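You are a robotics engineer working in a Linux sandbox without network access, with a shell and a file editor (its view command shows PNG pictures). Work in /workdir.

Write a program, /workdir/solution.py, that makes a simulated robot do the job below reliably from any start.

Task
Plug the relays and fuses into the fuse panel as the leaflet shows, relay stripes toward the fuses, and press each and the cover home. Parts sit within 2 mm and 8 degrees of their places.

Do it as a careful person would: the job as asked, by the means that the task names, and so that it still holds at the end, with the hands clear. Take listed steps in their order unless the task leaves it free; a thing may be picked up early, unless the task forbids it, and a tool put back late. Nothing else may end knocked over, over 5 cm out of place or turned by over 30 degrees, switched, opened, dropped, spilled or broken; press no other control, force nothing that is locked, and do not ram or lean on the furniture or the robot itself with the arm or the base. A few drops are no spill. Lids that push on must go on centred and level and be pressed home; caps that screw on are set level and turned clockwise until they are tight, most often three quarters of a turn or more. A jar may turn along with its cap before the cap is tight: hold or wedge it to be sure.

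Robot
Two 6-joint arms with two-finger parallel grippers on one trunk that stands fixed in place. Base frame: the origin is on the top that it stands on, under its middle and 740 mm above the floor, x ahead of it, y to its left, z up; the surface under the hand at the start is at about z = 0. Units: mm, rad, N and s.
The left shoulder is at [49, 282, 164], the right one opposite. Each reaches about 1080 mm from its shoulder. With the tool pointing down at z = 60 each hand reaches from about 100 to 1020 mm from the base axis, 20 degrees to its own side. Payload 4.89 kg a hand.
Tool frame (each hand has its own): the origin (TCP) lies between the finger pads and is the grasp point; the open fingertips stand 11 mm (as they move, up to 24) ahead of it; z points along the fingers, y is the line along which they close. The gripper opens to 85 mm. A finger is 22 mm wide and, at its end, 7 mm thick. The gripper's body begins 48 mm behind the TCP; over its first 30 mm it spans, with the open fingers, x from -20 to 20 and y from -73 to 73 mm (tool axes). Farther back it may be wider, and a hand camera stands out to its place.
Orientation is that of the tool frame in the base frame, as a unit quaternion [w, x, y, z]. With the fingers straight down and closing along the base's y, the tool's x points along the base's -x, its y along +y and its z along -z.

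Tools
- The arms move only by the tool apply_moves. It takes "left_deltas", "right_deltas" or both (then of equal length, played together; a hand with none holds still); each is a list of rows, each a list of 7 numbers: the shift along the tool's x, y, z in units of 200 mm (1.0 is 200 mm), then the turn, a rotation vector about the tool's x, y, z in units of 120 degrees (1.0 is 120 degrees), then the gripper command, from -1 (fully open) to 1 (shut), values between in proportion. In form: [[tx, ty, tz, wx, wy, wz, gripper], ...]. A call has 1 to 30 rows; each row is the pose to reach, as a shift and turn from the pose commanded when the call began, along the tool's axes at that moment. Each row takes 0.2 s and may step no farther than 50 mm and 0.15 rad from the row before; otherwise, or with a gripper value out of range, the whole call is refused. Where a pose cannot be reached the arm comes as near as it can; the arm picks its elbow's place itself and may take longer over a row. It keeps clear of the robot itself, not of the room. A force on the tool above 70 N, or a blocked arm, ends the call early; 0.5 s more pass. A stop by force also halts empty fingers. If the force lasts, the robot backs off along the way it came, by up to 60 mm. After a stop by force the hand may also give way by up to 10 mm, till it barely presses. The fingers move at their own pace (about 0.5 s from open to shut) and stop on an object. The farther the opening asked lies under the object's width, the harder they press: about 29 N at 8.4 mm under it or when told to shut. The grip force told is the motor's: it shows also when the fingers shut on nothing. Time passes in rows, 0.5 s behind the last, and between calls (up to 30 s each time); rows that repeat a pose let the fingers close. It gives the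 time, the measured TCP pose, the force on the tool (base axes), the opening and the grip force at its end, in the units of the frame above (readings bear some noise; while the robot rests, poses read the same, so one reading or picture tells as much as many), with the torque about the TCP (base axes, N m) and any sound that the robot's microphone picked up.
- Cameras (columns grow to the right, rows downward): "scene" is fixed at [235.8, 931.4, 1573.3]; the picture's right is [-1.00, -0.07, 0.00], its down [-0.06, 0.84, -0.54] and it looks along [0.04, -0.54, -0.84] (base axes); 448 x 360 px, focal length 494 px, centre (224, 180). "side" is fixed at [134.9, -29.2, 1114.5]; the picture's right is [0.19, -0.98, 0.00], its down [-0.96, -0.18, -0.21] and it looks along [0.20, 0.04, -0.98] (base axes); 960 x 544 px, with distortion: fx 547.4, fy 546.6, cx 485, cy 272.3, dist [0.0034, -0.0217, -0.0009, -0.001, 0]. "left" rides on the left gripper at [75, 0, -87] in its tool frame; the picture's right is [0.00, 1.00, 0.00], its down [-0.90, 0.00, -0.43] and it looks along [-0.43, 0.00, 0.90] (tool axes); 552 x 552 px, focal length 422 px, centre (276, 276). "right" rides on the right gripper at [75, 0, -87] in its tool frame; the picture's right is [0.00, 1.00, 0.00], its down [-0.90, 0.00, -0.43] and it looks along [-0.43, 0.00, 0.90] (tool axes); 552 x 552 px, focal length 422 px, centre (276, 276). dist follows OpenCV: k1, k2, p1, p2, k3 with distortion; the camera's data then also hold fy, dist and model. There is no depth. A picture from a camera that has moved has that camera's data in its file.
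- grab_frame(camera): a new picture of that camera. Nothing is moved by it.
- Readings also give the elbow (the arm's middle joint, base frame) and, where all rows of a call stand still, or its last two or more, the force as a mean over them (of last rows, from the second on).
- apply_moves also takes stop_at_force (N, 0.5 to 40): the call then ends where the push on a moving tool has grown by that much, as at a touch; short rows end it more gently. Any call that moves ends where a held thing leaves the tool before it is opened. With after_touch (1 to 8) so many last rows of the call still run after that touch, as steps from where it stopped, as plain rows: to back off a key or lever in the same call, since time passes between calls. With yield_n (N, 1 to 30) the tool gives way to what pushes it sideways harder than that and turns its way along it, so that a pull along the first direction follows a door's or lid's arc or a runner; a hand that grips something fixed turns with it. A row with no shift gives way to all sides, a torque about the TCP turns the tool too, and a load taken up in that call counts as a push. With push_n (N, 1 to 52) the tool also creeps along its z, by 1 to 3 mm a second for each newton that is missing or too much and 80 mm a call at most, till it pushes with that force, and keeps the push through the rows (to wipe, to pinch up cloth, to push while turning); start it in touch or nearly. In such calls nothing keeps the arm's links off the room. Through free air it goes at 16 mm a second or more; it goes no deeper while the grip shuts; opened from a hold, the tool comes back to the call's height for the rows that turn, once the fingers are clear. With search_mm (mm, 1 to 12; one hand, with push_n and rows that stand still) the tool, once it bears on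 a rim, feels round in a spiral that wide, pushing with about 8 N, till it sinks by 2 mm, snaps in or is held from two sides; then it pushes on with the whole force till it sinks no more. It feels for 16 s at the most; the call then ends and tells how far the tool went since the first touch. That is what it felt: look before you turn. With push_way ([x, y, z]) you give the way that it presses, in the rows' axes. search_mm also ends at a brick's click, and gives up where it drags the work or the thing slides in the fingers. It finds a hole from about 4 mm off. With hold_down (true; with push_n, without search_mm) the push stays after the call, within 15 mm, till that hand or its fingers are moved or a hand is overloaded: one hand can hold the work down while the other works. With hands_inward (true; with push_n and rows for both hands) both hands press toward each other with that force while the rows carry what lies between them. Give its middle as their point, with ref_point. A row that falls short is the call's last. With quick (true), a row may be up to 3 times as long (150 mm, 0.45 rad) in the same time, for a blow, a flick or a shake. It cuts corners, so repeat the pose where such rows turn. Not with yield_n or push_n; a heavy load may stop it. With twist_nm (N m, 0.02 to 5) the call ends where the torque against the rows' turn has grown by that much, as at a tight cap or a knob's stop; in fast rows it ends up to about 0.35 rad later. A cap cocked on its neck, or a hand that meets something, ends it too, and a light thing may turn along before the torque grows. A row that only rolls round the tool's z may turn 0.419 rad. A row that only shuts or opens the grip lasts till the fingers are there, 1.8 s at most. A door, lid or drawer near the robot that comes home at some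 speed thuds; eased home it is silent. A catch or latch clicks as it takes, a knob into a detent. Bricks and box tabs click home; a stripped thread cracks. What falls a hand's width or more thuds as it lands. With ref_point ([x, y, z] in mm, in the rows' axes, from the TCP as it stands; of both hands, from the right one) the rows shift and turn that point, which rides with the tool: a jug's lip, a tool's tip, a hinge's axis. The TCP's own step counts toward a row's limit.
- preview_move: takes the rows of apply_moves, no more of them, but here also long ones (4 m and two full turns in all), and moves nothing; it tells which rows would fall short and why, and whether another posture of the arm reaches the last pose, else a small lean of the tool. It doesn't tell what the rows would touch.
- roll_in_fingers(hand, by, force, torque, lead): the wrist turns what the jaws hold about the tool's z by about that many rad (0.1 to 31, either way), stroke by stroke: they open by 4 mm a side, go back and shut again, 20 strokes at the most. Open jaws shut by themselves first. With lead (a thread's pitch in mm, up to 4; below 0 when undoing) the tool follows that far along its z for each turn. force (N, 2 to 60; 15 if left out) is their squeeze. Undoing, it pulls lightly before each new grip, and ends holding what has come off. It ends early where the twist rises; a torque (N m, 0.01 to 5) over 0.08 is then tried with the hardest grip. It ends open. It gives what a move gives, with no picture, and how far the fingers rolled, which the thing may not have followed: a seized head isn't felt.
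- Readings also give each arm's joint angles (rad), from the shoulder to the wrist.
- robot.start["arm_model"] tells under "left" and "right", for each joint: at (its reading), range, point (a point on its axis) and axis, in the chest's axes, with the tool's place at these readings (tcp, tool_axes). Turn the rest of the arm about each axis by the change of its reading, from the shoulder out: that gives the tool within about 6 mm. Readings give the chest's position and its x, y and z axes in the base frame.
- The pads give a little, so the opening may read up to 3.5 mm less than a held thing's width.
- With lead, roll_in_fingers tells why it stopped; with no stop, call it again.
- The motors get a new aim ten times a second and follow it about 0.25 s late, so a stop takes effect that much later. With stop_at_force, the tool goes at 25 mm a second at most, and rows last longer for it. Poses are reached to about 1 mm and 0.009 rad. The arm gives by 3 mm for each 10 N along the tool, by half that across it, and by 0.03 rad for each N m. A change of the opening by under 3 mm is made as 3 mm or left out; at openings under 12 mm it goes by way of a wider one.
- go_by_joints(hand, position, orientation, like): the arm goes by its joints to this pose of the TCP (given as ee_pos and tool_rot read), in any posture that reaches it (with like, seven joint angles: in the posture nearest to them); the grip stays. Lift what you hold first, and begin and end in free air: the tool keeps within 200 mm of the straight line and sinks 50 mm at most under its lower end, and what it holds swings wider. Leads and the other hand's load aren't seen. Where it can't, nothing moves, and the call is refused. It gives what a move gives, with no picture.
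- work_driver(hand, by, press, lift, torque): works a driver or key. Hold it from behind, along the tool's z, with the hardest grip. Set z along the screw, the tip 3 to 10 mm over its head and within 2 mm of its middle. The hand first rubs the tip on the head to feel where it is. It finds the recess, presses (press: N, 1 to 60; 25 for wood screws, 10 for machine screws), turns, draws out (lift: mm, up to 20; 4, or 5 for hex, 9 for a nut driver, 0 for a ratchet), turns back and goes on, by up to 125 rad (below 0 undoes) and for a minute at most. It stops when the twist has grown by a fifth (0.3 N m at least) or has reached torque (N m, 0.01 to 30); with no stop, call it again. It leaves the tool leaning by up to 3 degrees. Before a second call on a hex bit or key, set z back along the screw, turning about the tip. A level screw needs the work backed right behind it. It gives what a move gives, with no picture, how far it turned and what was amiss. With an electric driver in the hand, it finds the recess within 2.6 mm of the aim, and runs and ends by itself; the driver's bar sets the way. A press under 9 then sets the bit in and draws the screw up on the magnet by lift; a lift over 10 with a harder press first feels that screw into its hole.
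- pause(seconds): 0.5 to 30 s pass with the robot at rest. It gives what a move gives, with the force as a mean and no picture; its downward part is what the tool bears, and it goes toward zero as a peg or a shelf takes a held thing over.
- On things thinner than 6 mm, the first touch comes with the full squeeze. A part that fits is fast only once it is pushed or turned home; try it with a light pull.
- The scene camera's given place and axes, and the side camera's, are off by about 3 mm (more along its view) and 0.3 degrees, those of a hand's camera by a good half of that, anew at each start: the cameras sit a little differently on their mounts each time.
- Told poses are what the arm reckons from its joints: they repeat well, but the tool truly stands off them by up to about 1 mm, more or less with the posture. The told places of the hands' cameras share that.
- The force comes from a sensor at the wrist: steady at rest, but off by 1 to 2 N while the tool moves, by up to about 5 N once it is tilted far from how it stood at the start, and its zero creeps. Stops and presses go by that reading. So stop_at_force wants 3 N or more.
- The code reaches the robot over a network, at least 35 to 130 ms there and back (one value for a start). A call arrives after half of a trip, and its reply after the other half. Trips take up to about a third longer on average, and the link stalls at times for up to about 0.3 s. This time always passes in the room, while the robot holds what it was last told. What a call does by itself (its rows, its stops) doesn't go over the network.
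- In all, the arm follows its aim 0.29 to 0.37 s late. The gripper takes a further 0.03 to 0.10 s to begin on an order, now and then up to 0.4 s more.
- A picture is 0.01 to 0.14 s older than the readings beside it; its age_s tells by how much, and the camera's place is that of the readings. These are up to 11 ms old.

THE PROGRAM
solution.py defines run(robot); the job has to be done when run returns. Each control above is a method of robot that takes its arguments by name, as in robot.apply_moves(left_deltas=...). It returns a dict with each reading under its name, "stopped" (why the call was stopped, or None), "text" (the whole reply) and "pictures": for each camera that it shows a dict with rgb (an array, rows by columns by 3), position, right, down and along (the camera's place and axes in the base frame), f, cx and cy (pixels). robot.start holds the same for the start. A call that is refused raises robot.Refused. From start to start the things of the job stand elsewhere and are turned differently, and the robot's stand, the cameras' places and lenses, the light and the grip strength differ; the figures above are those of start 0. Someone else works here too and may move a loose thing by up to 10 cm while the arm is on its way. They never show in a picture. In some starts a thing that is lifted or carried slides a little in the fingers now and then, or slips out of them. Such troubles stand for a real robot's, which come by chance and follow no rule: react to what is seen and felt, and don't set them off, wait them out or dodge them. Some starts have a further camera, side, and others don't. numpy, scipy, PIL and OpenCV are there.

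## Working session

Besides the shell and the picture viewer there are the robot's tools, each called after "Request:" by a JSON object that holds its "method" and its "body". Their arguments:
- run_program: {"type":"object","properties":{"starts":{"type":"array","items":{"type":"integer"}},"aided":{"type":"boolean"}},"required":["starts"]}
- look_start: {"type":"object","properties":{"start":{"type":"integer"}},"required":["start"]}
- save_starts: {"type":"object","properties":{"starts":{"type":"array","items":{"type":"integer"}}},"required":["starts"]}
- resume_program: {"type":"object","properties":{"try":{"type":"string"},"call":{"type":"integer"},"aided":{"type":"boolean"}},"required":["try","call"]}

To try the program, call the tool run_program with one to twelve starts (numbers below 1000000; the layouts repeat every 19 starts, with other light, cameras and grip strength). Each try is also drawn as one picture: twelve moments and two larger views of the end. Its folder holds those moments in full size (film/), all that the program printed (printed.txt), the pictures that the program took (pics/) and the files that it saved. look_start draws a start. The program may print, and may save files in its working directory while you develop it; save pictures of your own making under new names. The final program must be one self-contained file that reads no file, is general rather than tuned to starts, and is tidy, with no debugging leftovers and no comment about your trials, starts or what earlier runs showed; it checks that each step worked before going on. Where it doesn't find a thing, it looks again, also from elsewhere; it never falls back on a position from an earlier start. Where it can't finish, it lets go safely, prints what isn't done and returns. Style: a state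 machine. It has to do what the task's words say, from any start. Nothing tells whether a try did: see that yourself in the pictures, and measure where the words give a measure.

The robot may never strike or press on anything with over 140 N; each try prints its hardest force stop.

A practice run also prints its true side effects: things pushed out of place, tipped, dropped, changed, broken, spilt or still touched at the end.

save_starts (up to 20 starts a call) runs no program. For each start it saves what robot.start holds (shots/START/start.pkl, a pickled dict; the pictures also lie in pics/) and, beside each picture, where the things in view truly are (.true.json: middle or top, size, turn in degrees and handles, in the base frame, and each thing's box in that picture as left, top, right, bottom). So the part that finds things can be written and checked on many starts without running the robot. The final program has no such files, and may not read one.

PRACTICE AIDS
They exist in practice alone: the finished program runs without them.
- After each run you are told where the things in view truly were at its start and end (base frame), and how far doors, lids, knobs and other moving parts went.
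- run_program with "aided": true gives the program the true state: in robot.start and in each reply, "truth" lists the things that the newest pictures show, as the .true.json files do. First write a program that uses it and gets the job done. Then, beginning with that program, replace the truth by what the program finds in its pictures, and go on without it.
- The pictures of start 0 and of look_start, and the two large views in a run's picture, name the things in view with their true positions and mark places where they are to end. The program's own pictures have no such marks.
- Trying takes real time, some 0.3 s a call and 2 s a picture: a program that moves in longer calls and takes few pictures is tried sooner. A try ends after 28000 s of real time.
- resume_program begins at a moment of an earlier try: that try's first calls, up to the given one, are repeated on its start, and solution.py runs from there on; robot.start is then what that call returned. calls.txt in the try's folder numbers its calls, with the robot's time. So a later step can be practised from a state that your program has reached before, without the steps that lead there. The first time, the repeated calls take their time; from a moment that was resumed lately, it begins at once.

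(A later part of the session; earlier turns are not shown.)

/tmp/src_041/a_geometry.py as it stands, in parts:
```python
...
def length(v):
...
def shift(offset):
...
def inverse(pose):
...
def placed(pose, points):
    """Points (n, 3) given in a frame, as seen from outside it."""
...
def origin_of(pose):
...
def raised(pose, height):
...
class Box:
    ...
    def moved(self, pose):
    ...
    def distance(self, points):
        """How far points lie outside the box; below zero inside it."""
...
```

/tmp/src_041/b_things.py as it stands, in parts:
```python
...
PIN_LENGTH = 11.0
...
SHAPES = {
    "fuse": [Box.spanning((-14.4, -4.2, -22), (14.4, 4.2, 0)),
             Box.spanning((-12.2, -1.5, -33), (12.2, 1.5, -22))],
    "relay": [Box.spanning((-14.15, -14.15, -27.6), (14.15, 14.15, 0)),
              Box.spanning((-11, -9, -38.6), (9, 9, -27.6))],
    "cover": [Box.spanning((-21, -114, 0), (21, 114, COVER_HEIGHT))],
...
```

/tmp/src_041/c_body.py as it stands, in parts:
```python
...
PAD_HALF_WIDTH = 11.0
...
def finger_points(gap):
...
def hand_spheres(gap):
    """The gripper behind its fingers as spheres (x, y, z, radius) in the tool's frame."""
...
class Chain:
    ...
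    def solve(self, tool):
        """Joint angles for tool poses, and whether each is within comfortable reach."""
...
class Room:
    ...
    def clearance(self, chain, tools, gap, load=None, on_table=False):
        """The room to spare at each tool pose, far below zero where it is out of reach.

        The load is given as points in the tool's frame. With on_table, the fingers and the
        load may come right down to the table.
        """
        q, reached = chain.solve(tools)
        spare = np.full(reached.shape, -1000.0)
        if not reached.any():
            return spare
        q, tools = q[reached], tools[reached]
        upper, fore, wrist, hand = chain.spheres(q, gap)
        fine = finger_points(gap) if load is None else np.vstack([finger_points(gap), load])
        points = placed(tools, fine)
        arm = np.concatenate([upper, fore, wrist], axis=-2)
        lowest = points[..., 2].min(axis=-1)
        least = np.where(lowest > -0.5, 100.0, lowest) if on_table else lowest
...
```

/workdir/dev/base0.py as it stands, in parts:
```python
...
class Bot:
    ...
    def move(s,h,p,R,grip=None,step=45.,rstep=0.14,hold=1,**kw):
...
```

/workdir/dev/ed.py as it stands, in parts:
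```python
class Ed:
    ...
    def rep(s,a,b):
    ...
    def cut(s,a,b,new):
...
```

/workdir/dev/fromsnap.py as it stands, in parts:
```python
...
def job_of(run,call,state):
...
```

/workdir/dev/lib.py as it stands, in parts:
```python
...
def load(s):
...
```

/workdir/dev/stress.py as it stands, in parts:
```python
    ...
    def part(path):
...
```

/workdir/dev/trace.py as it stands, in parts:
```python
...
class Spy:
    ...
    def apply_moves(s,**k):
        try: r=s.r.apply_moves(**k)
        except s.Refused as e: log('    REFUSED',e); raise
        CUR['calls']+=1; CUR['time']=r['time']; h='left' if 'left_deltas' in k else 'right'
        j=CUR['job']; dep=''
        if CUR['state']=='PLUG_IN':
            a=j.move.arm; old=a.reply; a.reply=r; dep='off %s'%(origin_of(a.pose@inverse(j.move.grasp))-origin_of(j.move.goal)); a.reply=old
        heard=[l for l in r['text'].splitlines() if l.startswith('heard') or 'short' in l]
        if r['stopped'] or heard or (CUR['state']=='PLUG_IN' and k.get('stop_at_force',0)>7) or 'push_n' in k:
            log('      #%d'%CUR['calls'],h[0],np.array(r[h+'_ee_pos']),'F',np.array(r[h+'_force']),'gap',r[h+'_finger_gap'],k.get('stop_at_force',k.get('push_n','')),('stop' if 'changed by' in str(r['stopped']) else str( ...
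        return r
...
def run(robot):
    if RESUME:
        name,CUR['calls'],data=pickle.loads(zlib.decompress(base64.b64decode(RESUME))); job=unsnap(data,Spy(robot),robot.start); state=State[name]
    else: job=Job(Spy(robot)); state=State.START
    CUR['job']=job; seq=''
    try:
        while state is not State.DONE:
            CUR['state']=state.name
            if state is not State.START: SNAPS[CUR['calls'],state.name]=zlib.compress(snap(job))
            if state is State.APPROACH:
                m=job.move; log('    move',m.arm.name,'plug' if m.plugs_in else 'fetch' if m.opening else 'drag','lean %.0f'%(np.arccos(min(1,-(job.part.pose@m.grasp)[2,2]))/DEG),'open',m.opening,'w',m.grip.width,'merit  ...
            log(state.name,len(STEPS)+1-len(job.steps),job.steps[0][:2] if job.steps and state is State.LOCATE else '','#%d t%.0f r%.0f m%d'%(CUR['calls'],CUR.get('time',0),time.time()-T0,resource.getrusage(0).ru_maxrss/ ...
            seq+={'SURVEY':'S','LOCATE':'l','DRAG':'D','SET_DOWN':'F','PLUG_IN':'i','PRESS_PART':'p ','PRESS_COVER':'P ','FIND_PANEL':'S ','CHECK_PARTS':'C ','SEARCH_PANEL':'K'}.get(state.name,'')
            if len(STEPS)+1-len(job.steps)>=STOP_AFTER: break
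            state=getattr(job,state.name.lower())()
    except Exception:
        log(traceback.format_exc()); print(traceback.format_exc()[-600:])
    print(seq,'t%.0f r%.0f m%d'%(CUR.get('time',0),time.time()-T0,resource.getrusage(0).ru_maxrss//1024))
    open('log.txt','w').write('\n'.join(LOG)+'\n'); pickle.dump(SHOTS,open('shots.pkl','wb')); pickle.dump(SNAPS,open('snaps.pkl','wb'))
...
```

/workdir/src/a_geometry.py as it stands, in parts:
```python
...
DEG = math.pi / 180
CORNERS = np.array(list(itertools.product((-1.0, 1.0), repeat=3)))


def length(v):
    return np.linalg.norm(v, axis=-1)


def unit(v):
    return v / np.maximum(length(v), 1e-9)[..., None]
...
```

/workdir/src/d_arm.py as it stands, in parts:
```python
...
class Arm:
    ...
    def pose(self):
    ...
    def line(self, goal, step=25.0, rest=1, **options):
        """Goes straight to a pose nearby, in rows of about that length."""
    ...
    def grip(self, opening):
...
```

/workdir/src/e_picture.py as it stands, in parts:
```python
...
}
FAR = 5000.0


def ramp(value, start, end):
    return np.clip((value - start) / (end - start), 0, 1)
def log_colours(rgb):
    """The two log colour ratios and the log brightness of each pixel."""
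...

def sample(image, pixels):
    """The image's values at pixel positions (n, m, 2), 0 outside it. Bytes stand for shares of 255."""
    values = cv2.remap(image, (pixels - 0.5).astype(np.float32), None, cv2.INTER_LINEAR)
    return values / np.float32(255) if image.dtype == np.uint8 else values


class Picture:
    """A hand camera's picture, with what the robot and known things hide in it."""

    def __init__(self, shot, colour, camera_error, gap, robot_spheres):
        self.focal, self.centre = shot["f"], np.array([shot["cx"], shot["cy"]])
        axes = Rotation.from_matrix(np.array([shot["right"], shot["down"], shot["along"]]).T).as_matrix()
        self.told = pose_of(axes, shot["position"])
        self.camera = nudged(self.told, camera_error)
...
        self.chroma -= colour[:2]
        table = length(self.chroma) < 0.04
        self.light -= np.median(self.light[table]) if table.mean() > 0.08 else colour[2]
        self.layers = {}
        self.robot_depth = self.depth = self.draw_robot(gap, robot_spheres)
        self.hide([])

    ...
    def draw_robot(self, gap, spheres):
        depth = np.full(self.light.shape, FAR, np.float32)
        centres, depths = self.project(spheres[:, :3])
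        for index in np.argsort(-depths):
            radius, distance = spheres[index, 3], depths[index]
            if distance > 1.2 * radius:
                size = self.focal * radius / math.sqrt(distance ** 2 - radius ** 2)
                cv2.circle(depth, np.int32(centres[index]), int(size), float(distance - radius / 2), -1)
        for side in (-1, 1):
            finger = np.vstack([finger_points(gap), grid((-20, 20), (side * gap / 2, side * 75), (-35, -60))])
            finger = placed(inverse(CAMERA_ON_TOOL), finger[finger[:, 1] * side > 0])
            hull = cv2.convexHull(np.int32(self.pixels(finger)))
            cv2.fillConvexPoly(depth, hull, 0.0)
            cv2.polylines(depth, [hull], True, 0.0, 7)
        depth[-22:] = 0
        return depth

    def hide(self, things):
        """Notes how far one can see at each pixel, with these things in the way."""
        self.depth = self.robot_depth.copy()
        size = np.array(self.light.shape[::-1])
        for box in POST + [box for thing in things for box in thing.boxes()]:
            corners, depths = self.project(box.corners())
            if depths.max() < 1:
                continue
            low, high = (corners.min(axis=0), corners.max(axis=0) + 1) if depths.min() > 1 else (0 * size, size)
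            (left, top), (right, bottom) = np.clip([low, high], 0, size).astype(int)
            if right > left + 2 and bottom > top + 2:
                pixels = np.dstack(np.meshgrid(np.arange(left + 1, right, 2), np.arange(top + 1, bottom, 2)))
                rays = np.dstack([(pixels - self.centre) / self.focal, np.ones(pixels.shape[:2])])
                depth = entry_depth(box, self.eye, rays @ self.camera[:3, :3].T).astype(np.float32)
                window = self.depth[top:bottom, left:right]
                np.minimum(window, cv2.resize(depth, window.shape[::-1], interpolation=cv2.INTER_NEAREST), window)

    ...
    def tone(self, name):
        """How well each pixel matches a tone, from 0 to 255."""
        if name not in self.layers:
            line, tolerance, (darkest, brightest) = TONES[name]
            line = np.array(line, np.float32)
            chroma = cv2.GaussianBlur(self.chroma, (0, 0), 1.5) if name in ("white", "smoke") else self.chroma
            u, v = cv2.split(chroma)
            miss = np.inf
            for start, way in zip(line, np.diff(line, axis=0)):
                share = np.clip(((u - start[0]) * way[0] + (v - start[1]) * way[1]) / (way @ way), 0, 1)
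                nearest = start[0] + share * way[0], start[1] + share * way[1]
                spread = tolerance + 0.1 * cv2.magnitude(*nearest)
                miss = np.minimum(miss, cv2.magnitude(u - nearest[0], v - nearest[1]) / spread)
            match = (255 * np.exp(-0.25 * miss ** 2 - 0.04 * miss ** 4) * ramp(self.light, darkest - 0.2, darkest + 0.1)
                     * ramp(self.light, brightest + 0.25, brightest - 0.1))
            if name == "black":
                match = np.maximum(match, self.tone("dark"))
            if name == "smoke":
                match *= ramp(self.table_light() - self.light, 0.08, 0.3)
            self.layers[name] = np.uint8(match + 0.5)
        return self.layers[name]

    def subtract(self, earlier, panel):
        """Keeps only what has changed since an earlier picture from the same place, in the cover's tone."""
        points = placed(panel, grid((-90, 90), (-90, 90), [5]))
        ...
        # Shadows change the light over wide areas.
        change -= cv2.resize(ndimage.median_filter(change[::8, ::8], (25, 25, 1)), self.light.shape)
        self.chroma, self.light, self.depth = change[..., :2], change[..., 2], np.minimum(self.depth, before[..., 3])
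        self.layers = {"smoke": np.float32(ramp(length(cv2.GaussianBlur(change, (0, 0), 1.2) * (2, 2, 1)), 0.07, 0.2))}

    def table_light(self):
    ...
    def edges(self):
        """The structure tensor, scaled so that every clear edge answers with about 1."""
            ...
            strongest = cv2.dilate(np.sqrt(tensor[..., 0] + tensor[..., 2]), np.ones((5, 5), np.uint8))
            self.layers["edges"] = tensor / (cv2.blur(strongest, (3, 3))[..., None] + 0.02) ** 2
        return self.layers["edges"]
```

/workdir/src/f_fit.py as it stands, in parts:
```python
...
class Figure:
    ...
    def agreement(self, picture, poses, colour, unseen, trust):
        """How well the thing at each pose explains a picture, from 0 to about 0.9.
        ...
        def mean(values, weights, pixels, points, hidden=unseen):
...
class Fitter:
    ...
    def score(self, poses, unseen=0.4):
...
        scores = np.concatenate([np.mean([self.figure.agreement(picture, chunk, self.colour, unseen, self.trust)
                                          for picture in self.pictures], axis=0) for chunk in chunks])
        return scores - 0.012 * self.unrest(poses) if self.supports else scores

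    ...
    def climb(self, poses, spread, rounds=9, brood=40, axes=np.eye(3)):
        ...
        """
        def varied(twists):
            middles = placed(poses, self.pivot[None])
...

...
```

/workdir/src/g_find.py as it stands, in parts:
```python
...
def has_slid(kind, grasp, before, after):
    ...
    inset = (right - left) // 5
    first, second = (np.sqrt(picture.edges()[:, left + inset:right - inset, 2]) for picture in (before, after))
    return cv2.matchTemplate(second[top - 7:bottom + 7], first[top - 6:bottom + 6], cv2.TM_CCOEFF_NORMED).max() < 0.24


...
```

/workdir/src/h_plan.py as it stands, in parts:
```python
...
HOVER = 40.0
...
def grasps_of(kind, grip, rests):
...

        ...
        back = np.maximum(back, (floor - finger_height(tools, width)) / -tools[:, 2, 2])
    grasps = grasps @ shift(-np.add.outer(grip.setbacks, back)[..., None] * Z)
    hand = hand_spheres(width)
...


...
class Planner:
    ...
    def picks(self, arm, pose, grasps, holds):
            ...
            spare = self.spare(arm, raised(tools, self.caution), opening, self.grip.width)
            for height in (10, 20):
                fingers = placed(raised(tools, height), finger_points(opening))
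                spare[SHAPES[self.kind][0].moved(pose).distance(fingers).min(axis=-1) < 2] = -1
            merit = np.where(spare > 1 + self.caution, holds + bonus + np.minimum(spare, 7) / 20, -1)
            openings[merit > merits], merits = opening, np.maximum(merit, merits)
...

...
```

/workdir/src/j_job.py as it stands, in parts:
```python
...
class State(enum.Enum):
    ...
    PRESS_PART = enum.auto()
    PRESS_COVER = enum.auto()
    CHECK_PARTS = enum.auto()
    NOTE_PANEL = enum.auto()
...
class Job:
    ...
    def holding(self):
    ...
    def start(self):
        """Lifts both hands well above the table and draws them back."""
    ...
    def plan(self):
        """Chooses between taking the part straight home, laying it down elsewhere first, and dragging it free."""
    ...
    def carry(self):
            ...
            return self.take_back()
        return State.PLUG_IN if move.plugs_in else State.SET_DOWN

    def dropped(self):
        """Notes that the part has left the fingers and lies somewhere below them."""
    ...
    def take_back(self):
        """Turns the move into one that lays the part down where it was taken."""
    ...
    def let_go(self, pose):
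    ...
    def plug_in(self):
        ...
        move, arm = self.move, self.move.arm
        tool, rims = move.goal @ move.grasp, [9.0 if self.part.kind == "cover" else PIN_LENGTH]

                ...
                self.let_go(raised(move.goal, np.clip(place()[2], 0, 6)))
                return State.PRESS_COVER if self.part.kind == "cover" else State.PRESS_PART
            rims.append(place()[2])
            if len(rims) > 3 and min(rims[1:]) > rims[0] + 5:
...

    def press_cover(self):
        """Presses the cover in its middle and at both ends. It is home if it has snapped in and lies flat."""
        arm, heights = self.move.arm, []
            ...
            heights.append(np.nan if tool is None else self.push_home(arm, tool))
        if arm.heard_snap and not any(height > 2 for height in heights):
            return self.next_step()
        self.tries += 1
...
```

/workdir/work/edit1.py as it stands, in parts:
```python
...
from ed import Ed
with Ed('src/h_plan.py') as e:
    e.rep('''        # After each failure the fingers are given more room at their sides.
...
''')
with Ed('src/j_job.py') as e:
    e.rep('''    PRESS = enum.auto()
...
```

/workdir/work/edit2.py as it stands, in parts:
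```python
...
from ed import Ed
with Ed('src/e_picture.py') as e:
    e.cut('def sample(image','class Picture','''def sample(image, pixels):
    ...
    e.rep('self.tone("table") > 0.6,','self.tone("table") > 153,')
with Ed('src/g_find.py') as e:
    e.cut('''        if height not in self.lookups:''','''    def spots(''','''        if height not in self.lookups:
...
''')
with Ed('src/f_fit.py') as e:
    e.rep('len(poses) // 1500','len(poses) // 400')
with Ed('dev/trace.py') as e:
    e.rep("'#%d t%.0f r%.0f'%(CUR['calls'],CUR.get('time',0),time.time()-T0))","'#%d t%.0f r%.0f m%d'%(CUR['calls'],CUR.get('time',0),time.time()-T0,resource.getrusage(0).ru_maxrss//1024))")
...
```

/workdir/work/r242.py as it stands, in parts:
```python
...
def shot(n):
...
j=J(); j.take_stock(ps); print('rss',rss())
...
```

```bash
cd /workdir; cat > work/edit3.py <<'EOF'
import sys; sys.path.insert(0,'dev')
from ed import Ed
with Ed('src/c_body.py') as e:
    e.rep('''        q, reached = chain.solve(tools)
        spare = np.full(reached.shape, -1000.0)
''','''        if len(tools) > BATCH:
            return np.concatenate([self.clearance(chain, batch, gap, load, on_table) for batch in batches(tools)])
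        q, reached = chain.solve(tools)
        spare = np.full(reached.shape, -1000.0)
''')
with Ed('src/a_geometry.py') as e:
    e.rep('''CORNERS = np.array(list(itertools.product((-1.0, 1.0), repeat=3)))
''','''CORNERS = np.array(list(itertools.product((-1.0, 1.0), repeat=3)))
BATCH = 300


def batches(stack):
    """A long stack in pieces, so that working on it takes little memory."""
    return np.array_split(stack, 1 + len(stack) // BATCH)
''')
with Ed('src/f_fit.py') as e:
    e.rep('''        chunks = np.array_split(poses, 1 + len(poses) // 400)
        scores = np.concatenate([np.mean([self.figure.agreement(picture, chunk, self.colour, unseen, self.trust)
                                          for picture in self.pictures], axis=0) for chunk in chunks])
''','''        scores = np.concatenate([np.mean([self.figure.agreement(picture, batch, self.colour, unseen, self.trust)
                                          for picture in self.pictures], axis=0) for batch in batches(poses)])
''')
with Ed('src/h_plan.py') as e:
    e.cut('''    grasps = grasps @ shift(-np.add.outer''','''def varied(''','''    hand, holds = hand_spheres(width), []
    grasps = (grasps @ shift(-np.add.outer(grip.setbacks, back)[..., None] * Z)).reshape(-1, 4, 4)
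    for batch, held in zip(batches(grasps), batches(np.tile(sides, (len(grip.setbacks), 1, 1)))):
        clear = (SHAPES[kind][0].distance(placed(batch, hand[:, :3])) > hand[:, 3]).all(axis=-1)
        pads = placed(inverse(batch) @ held, zone)
        covered = ramp(PAD_HALF_WIDTH - np.abs(pads[..., 0]), -1, 1) * ramp(tip - pads[..., 2], -1, 1)
        holds.append(clear * covered.sum(axis=-1) / grip.full)
    return grasps, np.concatenate(holds)


''')
    e.rep('''            for height in (10, 20):
                fingers = placed(raised(tools, height), finger_points(opening))
                spare[SHAPES[self.kind][0].moved(pose).distance(fingers).min(axis=-1) < 2] = -1
''','''            for height, batch in itertools.product((10, 20), batches(np.flatnonzero(spare > 0))):
                fingers = placed(raised(tools[batch], height), finger_points(opening))
                spare[batch[SHAPES[self.kind][0].moved(pose).distance(fingers).min(axis=-1) < 2]] = -1
''')
with Ed('src/e_picture.py') as e:
    e.cut('def sample(image','class Picture','''def sample(image, pixels):
    """The image's values at pixel positions (n, m, 2), 0 outside it."""
    values = cv2.remap(image, (pixels - 0.5).astype(np.float32), None, cv2.INTER_LINEAR)
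    return values / np.float32(STEPS_PER_UNIT.get(image.dtype.type, 1))


''')
    e.rep('''FAR = 5000.0
''','''FAR = 5000
# Layers of a picture are kept as whole numbers: tones as bytes, edges as signed words.
STEPS_PER_UNIT = {np.uint8: 255, np.int16: 4096}
''')
    e.rep('''        self.chroma, self.light = log_colours(shot["rgb"])
        self.chroma -= colour[:2]
        table = length(self.chroma) < 0.04
''','''        chroma, self.light = log_colours(shot["rgb"])
        self.chroma = np.float16(chroma - colour[:2])
        table = length(chroma - colour[:2]) < 0.04
''')
    e.rep("depth = np.full(self.light.shape, FAR, np.float32)","depth = np.full(self.light.shape, FAR, np.uint16)")
    e.rep("rays @ self.camera[:3, :3].T).astype(np.float32)","rays @ self.camera[:3, :3].T).clip(0, FAR).astype(np.uint16)")
    e.rep('''            line = np.array(line, np.float32)
            chroma = cv2.GaussianBlur(self.chroma, (0, 0), 1.5) if name in ("white", "smoke") else self.chroma
            u, v = cv2.split(chroma)
''','''            line, chroma = np.float32(line), np.float32(self.chroma)
            u, v = cv2.split(cv2.GaussianBlur(chroma, (0, 0), 1.5) if name in ("white", "smoke") else chroma)
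''')
    e.rep('''            self.layers[name] = np.uint8(match + 0.5)
''','''            self.layers = dict([*self.layers.items()][-MOST_LAYERS:] + [(name, np.uint8(match + 0.5))])
''')
    e.rep('''STEPS_PER_UNIT = {np.uint8: 255, np.int16: 4096}
''','''STEPS_PER_UNIT = {np.uint8: 255, np.int16: 4096}
MOST_LAYERS = 6
''')
    e.rep('''        self.chroma, self.light, self.depth = change[..., :2], change[..., 2], np.minimum(self.depth, before[..., 3])
        self.layers = {"smoke": np.float32(ramp(length(cv2.GaussianBlur(change, (0, 0), 1.2) * (2, 2, 1)), 0.07, 0.2))}
''','''        self.chroma, self.light = np.float16(change[..., :2]), np.float32(change[..., 2])
        self.depth = np.minimum(self.depth, np.uint16(before[..., 3]))
        amount = length(cv2.GaussianBlur(change, (0, 0), 1.2) * (2, 2, 1))
        self.layers = {"smoke": np.uint8(255 * ramp(amount, 0.07, 0.2))}
''')
    e.rep('''            self.layers["edges"] = tensor / (cv2.blur(strongest, (3, 3))[..., None] + 0.02) ** 2
''','''            tensor /= (cv2.blur(strongest, (3, 3))[..., None] + 0.02) ** 2
            self.layers["edges"] = np.int16(np.round(STEPS_PER_UNIT[np.int16] * tensor))
''')
with Ed('src/g_find.py') as e:
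    e.rep('''    first, second = (np.sqrt(picture.edges()[:, left + inset:right - inset, 2]) for picture in (before, after))
''','''    first, second = (np.sqrt(np.float32(picture.edges()[:, left + inset:right - inset, 2]))
                     for picture in (before, after))
''')
EOF
cp -r src /tmp/src_044; python3 work/edit3.py; awk 'length>120{print FILENAME": "$0}' src/*.py; OMP_NUM_THREADS=1 timeout 500 python3 work/r242.py
cat > work/memplan.py <<'EOF'
exec(open('/workdir/dev/fromsnap.py').read())
import tracemalloc,resource
for run,calls in(('044_start253',(87,258,594)),('044_start248',(298,)),('044_start255',(343,421))):
  sn=pickle.load(open(f'/workdir/runs/{run}/snaps.pkl','rb'))
  for c in calls:
    k=max(k for k in sn if k[1]=='PLAN' and k[0]<=c); j=job_of(run,*k); tracemalloc.start(); t=time.time(); st=j.plan(); m=j.move
    print(run,k,st,m and (m.arm.name,m.plugs_in,m.opening,round(m.merit,3),origin_of(m.goal)),'peak %d MB'%(tracemalloc.get_traced_memory()[1]>>20),'%.0fs'%(time.time()-t),resource.getrusage(0).ru_maxrss>>10,flush=True); tracemalloc.stop()
EOF
OMP_NUM_THREADS=1 timeout 400 python3 work/memplan.py; grep -A1 -E "^PLAN . +#(87|258|594) " runs/044_start253/log.txt
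```

```text
rss 115
rss 178
[316.57 -12.53  13.  ] rss 228
rss 282
rss 340
[304.5  -59.66  40.  ] 18.41255235671997 rss 352
044_start253 (87, 'PLAN') State.APPROACH ('left', False, np.float64(44.0), np.float64(1.114), array([406.2, 150. ,  14. ])) peak 41 MB 7s 146
044_start253 (258, 'PLAN') State.APPROACH ('left', False, 0.0, 0.0, array([267.19, -68.53,  40.  ])) peak 43 MB 15s 151
044_start253 (594, 'PLAN') State.APPROACH ('left', False, np.float64(44.0), np.float64(1.179), array([360. , 180. ,  38.6])) peak 40 MB 11s 151
044_start248 (298, 'PLAN') State.APPROACH ('left', False, 0.0, 0.0, array([257.89, 181.12,  14.  ])) peak 41 MB 13s 151
044_start255 (343, 'PLAN') State.APPROACH ('left', False, np.float64(44.0), np.float64(1.377), array([311.95, 126.9 ,  14.  ])) peak 39 MB 6s 151
044_start255 (421, 'PLAN') State.APPROACH ('left', False, np.float64(44.0), np.float64(1.377), array([336.9 , 131.95,  14.  ])) peak 42 MB 8s 151
PLAN 0  #87 t154 r150 m348
    move left fetch lean 0 open 44.0 w 28.0 merit 1.11 to [406.2 150.   14. ]
--
PLAN 1  #258 t494 r576 m510
    move left drag lean 0 open 0.0 w 28.0 merit 0.00 to [267.2 -68.5  40. ]
--
PLAN 3  #594 t1382 r1169 m579
    move left fetch lean 25 open 44.0 w 28.0 merit 1.18 to [360.  180.   38.6]
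```

```bash
cd /workdir; sed -i 's/^MOST_LAYERS = 6/MOST_LAYERS = 7/; s/\[-MOST_LAYERS:\]/[1 - MOST_LAYERS:]/' src/e_picture.py; dev/brief.sh 044 0; for s in 250 255 257; do echo == $s; W=150 dev/show.sh 044_start$s 13 1,200 | sed -n '/NOTE_PANEL/,$p' | awk '/ 8 stop| 6 stop| 13 stop/{n++; if(n>5 && n%8) next} /^[A-Z]/{n=0} {print}' | cut -c1-130 | head -62; done
```

```text
044_start248 snaps 14 drops 0 slid 0 goFAIL 4 pecks 26
044_start249 snaps 14 drops 0 slid 0 goFAIL 1 pecks 28
044_start250 snaps 15 drops 0 slid 3 goFAIL 0 pecks 75
044_start253 snaps 14 drops 3 slid 1 goFAIL 6 pecks 27
044_start254 snaps 14 drops 0 slid 1 goFAIL 0 pecks 26
044_start255 snaps 14 drops 3 slid 1 goFAIL 5 pecks 56
044_start256 snaps 14 drops 0 slid 0 goFAIL 0 pecks 29
044_start257 snaps 14 drops 0 slid 0 goFAIL 0 pecks 28
044_start258 snaps 14 drops 0 slid 1 goFAIL 0 pecks 32
044_start259 snaps 14 drops 0 slid 0 goFAIL 5 pecks 26
== 250
NOTE_PANEL 13 #1071 t2163 r1336 m525
LOCATE 13 ('cover', '') #1087 t2191 r1345 m525
 examine pic 162 [450. -20.2 14. ] z [ 0. 0. 10.] ev 0.74 False
 examine pic 163 [450. -19.8 14. ] z [ 0. 0. 10.] ev 0.69 True
 move right plug lean 0 open 58.0 w 42.0 merit 2.34 to [ 290.8 -110. 26. ]
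 refit pic 164 [ 0.9 -2.8 -0. ] 0.0deg ev 0.62
PLUG_IN 13 #1106 t2233 r1362 m525
 #1108 r [ 290.7 -109.8 62.7] F [-0.5 -0.2 0.1] gap 42.0 8 stop off [ 0. 0.4 11.8]
 #1111 r [ 290.7 -112.1 61.7] F [-0.7 -0.9 -0.4] gap 42.0 8 stop off [-0.1 -1.8 10.8]
 #1114 r [ 291.4 -108. 62.1] F [-1.4 -0.7 -0.8] gap 42.0 8 stop off [ 0.6 1.9 11.2]
 #1117 r [ 289. -109.6 62.5] F [-0.7 -0.9 -0.3] gap 42.0 8 stop off [-2. 0.7 11.6]
 #1120 r [ 291.9 -109.9 62.6] F [ 0. -0.1 -0.3] gap 42.0 8 stop off [ 1.2 0.4 11.7]
 #1129 r [ 291.2 -111.9 61.3] F [-1.6 -2.1 0.3] gap 42.0 8 stop off [ 0.2 -1.5 10.4]
 #1153 r [ 291. -112.6 60.8] F [-3.2 0. 0.5] gap 42.0 8 stop off [ 0.1 -2.2 9.9]
SET_DOWN 13 #1178 t2343 r1407 m525
 #1180 r [449.9 -19.8 33.1] F [-0.8 -0.2 0.6] gap 42.0 4 stop 
LOCATE 13 ('cover', '') #1182 t2350 r1410 m525
 examine pic 165 [450.2 -20.2 14. ] z [ 0. 0. 10.] ev 0.81 False
 examine pic 166 [450.2 -20.1 14. ] z [ 0. 0. 10.] ev 0.72 True
 move right plug lean 0 open 58.0 w 42.0 merit 2.34 to [ 290.8 -110. 26. ]
 refit pic 167 [0.7 0.1 0. ] 0.0deg ev 0.56
PLUG_IN 13 #1199 t2382 r1424 m525
 #1201 r [ 291.3 -109.8 53.7] F [-0.9 0. 1.2] gap 42.0 8 stop off [ 0.5 -0. 2.9]
 #1202 r [ 291.2 -109.5 53.7] F [-0.3 -0.6 1.3] gap 42.0 8 stop off [0.4 0.3 2.9]
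 #1203 r [ 291.2 -109.5 53.6] F [ 0.1 -1.1 0.5] gap 42.0 13 stop off [0.4 0.4 2.8]
PRESS_COVER 13 #1205 t2394 r1429 m525
 #1209 r [ 291.4 -109.3 81. ] F [-1.2 -0.3 1.9] gap 0.0 28 stop 
 #1211 r [ 291.5 -109. 81.1] F [-0.3 0.1 0.7] gap 0.0 40 stop 
 height 3.6 push_home FAILED
 #1217 r [ 291.9 -194.1 79.2] F [-0.3 -1. 3.4] gap 0.0 28 stop 
 #1219 r [ 292.4 -194.5 78.2] F [0.1 0.2 1.2] gap 0.0 40 stop heard: snap
 height 0.7 
 #1224 r [291.4 -24.6 78.1] F [-1.5 -0.9 1.1] gap 0.0 28 stop 
 height 0.6 
SEARCH_PANEL 13 #1225 t2428 r1439 m525
 fallen cover pics 168 171 (array([ 291. , -109.6, 38.8]), array([-0., 0., 10.]), 90) [([290.0, -110.0, 40.0], -90.0, 0)]
 move right fetch lean 0 open 58.0 w 42.0 merit 0.75 to [ 180. -120. 0.]
 refit pic 172 [1.1 0.2 0. ] 0.2deg ev 0.35
 #1251 r [ 291.4 -109.9 91.7] F [-0.3 -1.3 -0.7] gap 42.0 heard: pop
SET_DOWN 13 #1253 t2491 r1474 m525
 #1255 r [ 180.5 -119.5 25.5] F [-0.3 -1. -0.1] gap 42.0 4 stop 
LOCATE 13 ('cover', '') #1257 t2499 r1477 m525
 examine pic 173 [ 180.3 -119.9 14. ] z [ 0. 0. 10.] ev 0.78 False
 examine pic 174 [ 180.5 -119.4 14. ] z [ 0. 0. 10.] ev 0.71 True
 move right plug lean 0 open 58.0 w 42.0 merit 2.34 to [ 290.8 -110. 26. ]
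 refit pic 175 [ 0.3 -1.3 0. ] 0.1deg ev 0.65
PLUG_IN 13 #1273 t2526 r1488 m525
 #1275 r [ 290.8 -109.2 51.9] F [-1.7 -0.7 -0.3] gap 42.0 8 stop off [0. 0.4 1.3]
PRESS_COVER 13 #1277 t2534 r1491 m525
 #1281 r [ 290.3 -110. 78.1] F [-0.9 -0.7 1.7] gap 0.0 28 stop heard: snap
 height 0.6 
 #1286 r [ 291.9 -194.8 78.3] F [ 0.6 -0.2 0.9] gap 0.0 28 stop 
 height 0.8 
 #1291 r [291.6 -24.2 78.2] F [-0.2 -1. 1.1] gap 0.0 28 stop 
 height 0.7 
== 255
NOTE_PANEL 13 #1196 t2736 r1731 m630
LOCATE 13 ('cover', '') #1211 t2763 r1743 m630
 examine pic 212 [370.6 -62.3 14. ] z [ 0. 0. 10.] ev 0.70 False
 examine pic 213 [370.2 -62.2 14. ] z [ 0. 0. 10.] ev 0.61 True
 move left plug lean 0 open 58.0 w 42.0 merit 2.30 to [189.3 -60.2 26. ]
PLUG_IN 13 #1231 t2811 r1764 m630
 #1233 l [190. -60.3 56.6] F [1.9 0.1 3. ] gap 41.9 8 stop off [0.7 0.4 5.4]
 #1234 l [190. -60.3 56.6] F [ 1.8 -0.7 2.9] gap 41.9 8 stop off [0.6 0.4 5.4]
 #1235 l [190.3 -60.1 56.6] F [ 1.2 -0.1 3.3] gap 41.9 13 stop off [0.9 0.6 5.4]
 #1238 l [190. -60.4 56.5] F [2.4 1.3 2.5] gap 41.9 8 stop off [0.6 0.3 5.3]
 #1239 l [190. -60.4 56.5] F [2.1 1.2 2.6] gap 41.9 8 stop off [0.6 0.3 5.3]
 #1248 l [190.5 -59.5 56.5] F [ 1.8 -0.4 1.8] gap 41.9 8 stop off [1.1 1.1 5.3]
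 #1272 l [192.4 -59.3 56.5] F [0.9 0.1 1.9] gap 41.9 8 stop off [3.1 1.4 5.3]
 #1291 l [187.1 -58.9 55.3] F [1.7 0.5 2.9] gap 41.9 8 stop off [-2.2 1.6 4.1]
SET_DOWN 13 #1307 t2948 r1832 m630
 #1309 l [369.8 -61.2 33. ] F [0.7 0.9 1.6] gap 41.9 4 stop 
LOCATE 13 ('cover', '') #1311 t2955 r1836 m630
 examine pic 215 [369.5 -61.4 14. ] z [ 0. 0. 10.] ev 0.75 False
 examine pic 216 [369.5 -61.4 14. ] z [ 0. 0. 10.] ev 0.67 True
 move left plug lean 0 open 58.0 w 42.0 merit 2.30 to [189.3 -60.2 26. ]
PLUG_IN 13 #1328 t2993 r1855 m630
 #1330 l [189.7 -59.1 52.2] F [ 0.8 -0.3 2.3] gap 41.9 8 stop off [0.3 0.7 1.3]
PRESS_COVER 13 #1332 t3002 r1859 m630
 #1336 l [190.1 -59. 77.6] F [1.1 0.6 2.3] gap 0.0 28 stop heard: snap
 height 0.1 
 #1341 l [ 190. -144.6 77.4] F [1.9 0. 3.1] gap 0.0 28 stop 
 height -0.1 
 #1346 l [190.3 25.9 77.8] F [1.1 0.5 2.2] gap 0.0 28 stop 
 height 0.3 
== 257
NOTE_PANEL 13 #782 t1519 r981 m402
LOCATE 13 ('cover', '') #797 t1544 r992 m402
 examine pic 128 [522.2 72.1 14. ] z [ 0. 0. 10.] ev 0.71 False
 examine pic 129 [521.9 72. 14. ] z [ 0. 0. 10.] ev 0.67 True
 move left plug lean 0 open 58.0 w 42.0 merit 2.24 to [338.6 39.3 26. ]
PLUG_IN 13 #817 t1587 r1011 m402
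 #819 l [340. 39.4 54. ] F [ 0. -0.4 1.3] gap 42.1 8 stop off [1.5 0.3 3. ]
 #820 l [339.8 39.4 53.7] F [ 0. -0.4 1. ] gap 42.1 8 stop off [1.2 0.3 2.7]
 #821 l [340. 39.2 53.7] F [0.7 0.6 0.8] gap 42.1 13 stop off [1.4 0.1 2.7]
PRESS_COVER 13 #823 t1599 r1016 m402
 #827 l [339.8 38.9 81. ] F [ 0.4 -0.5 1.7] gap 0.0 28 stop 
 #829 l [339.2 39.6 81.1] F [-0.3 0.4 3.7] gap 0.0 40 stop 
 height 3.6 push_home FAILED
 #835 l [339.4 -46.1 78.7] F [ 0.4 -0.1 1.2] gap 0.0 28 stop 
 #837 l [339.7 -45.2 78.3] F [ 0.4 -0.1 1.8] gap 0.0 40 stop 
 height 0.8 
 #843 l [339.8 124.5 82.5] F [ 0.7 -0.1 1.8] gap 0.0 28 stop 
 #845 l [340.2 123.9 82.4] F [ 0.8 -0.5 1.9] gap 0.0 40 stop 
 height 4.9 push_home FAILED
 move left plug lean 0 open 58.0 w 42.0 merit 2.00 to [338.6 39.3 26. ]
PLUG_IN 13 #857 t1655 r1037 m402
 #859 l [340.1 39. 52.8] F [0.1 0.7 1.6] gap 42.1 8 stop off [ 1.6 -0.2 1.7]
PRESS_COVER 13 #861 t1663 r1040 m402
 #865 l [339.4 39.3 77.9] F [0.5 0.6 1.4] gap 0.0 28 stop heard: snap
 height 0.4 
 #870 l [340.4 -46. 77.8] F [0.2 0.1 1.1] gap 0.0 28 stop 
 height 0.3 
 #875 l [339.4 124.8 77.8] F [0.2 0.3 1.3] gap 0.0 28 stop 
 height 0.3 
```

```bash
cd /workdir; cat > work/edit4.py <<'EOF'
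import sys; sys.path.insert(0,'dev')
from ed import Ed
with Ed('src/j_job.py') as e:
    e.rep('''    PRESS_COVER = enum.auto()
''','''    LOWER_COVER = enum.auto()
    PRESS_COVER = enum.auto()
''')
    e.rep('''        return State.PLUG_IN if move.plugs_in else State.SET_DOWN
''','''        if not move.plugs_in:
            return State.SET_DOWN
        return State.LOWER_COVER if self.part.kind == "cover" else State.PLUG_IN
''')
    e.rep('''[9.0 if self.part.kind == "cover" else PIN_LENGTH]''','''[PIN_LENGTH]''')
    e.rep('''                return State.PRESS_COVER if self.part.kind == "cover" else State.PRESS_PART
''','''                return State.PRESS_PART
''')
    e.rep('''    def press_cover(self):
''','''    def lower_cover(self):
        """Lowers the cover over the fuses till it rests, which is sooner if it has slid in the fingers."""
        arm = self.move.arm
        tool = shift(self.offsets[arm]) @ self.move.goal @ self.move.grasp
        arm.line(raised(tool, 16), step=6, rest=2, stop_at_force=6)
        arm.line(raised(tool, -3), step=1.5, stop_at_force=8)
        if not self.holding():
            return self.dropped()
        if arm.pose[2, 3] - tool[2, 3] > 16:
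            arm.line(raised(arm.pose, HOVER))
            return self.take_back()
        self.let_go(raised(self.move.goal, 2))
        return State.PRESS_COVER

    def press_cover(self):
''')
    e.rep('''        if arm.heard_snap and not any(height > 2 for height in heights):
''','''        if arm.heard_snap and not heights[-1] > 2:
''')
with Ed('dev/trace.py') as e:
    e.rep("'PLUG_IN':'i',","'PLUG_IN':'i','LOWER_COVER':'c',")
    e.rep("if CUR['state']=='PLUG_IN':","if CUR['state'] in('PLUG_IN','LOWER_COVER'):")
EOF
python3 work/edit4.py; ./build.sh dev/trace.py; OMP_NUM_THREADS=1 timeout 550 python3 dev/resurvey.py 037_start224 037_start229 044_start253 2>&1 | cut -c1-220
```

```text
037_start224 0 12s blocks 2 MISS [] FALSE [] least true 0.51
037_start229 0 13s blocks 2 MISS [] FALSE [] least true 0.65
037_start229 100 6s blocks 2 MISS [] FALSE [] least true 0.72
037_start229 118 6s blocks 2 MISS [] FALSE [] least true 0.71
037_start229 136 5s blocks 2 MISS [] FALSE [] least true 0.63
044_start253 0 9s blocks 2 MISS [] FALSE [] least true 0.56
044_start253 38 11s blocks 2 MISS [('black relay', 261, -50, 0)] FALSE [('black relay', 261, -49, 40, 0.6)] least true 0.65
044_start253 73 10s blocks 2 MISS [] FALSE [] least true 0.65
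044_start253 112 9s blocks 2 MISS [] FALSE [] least true 0.60
```

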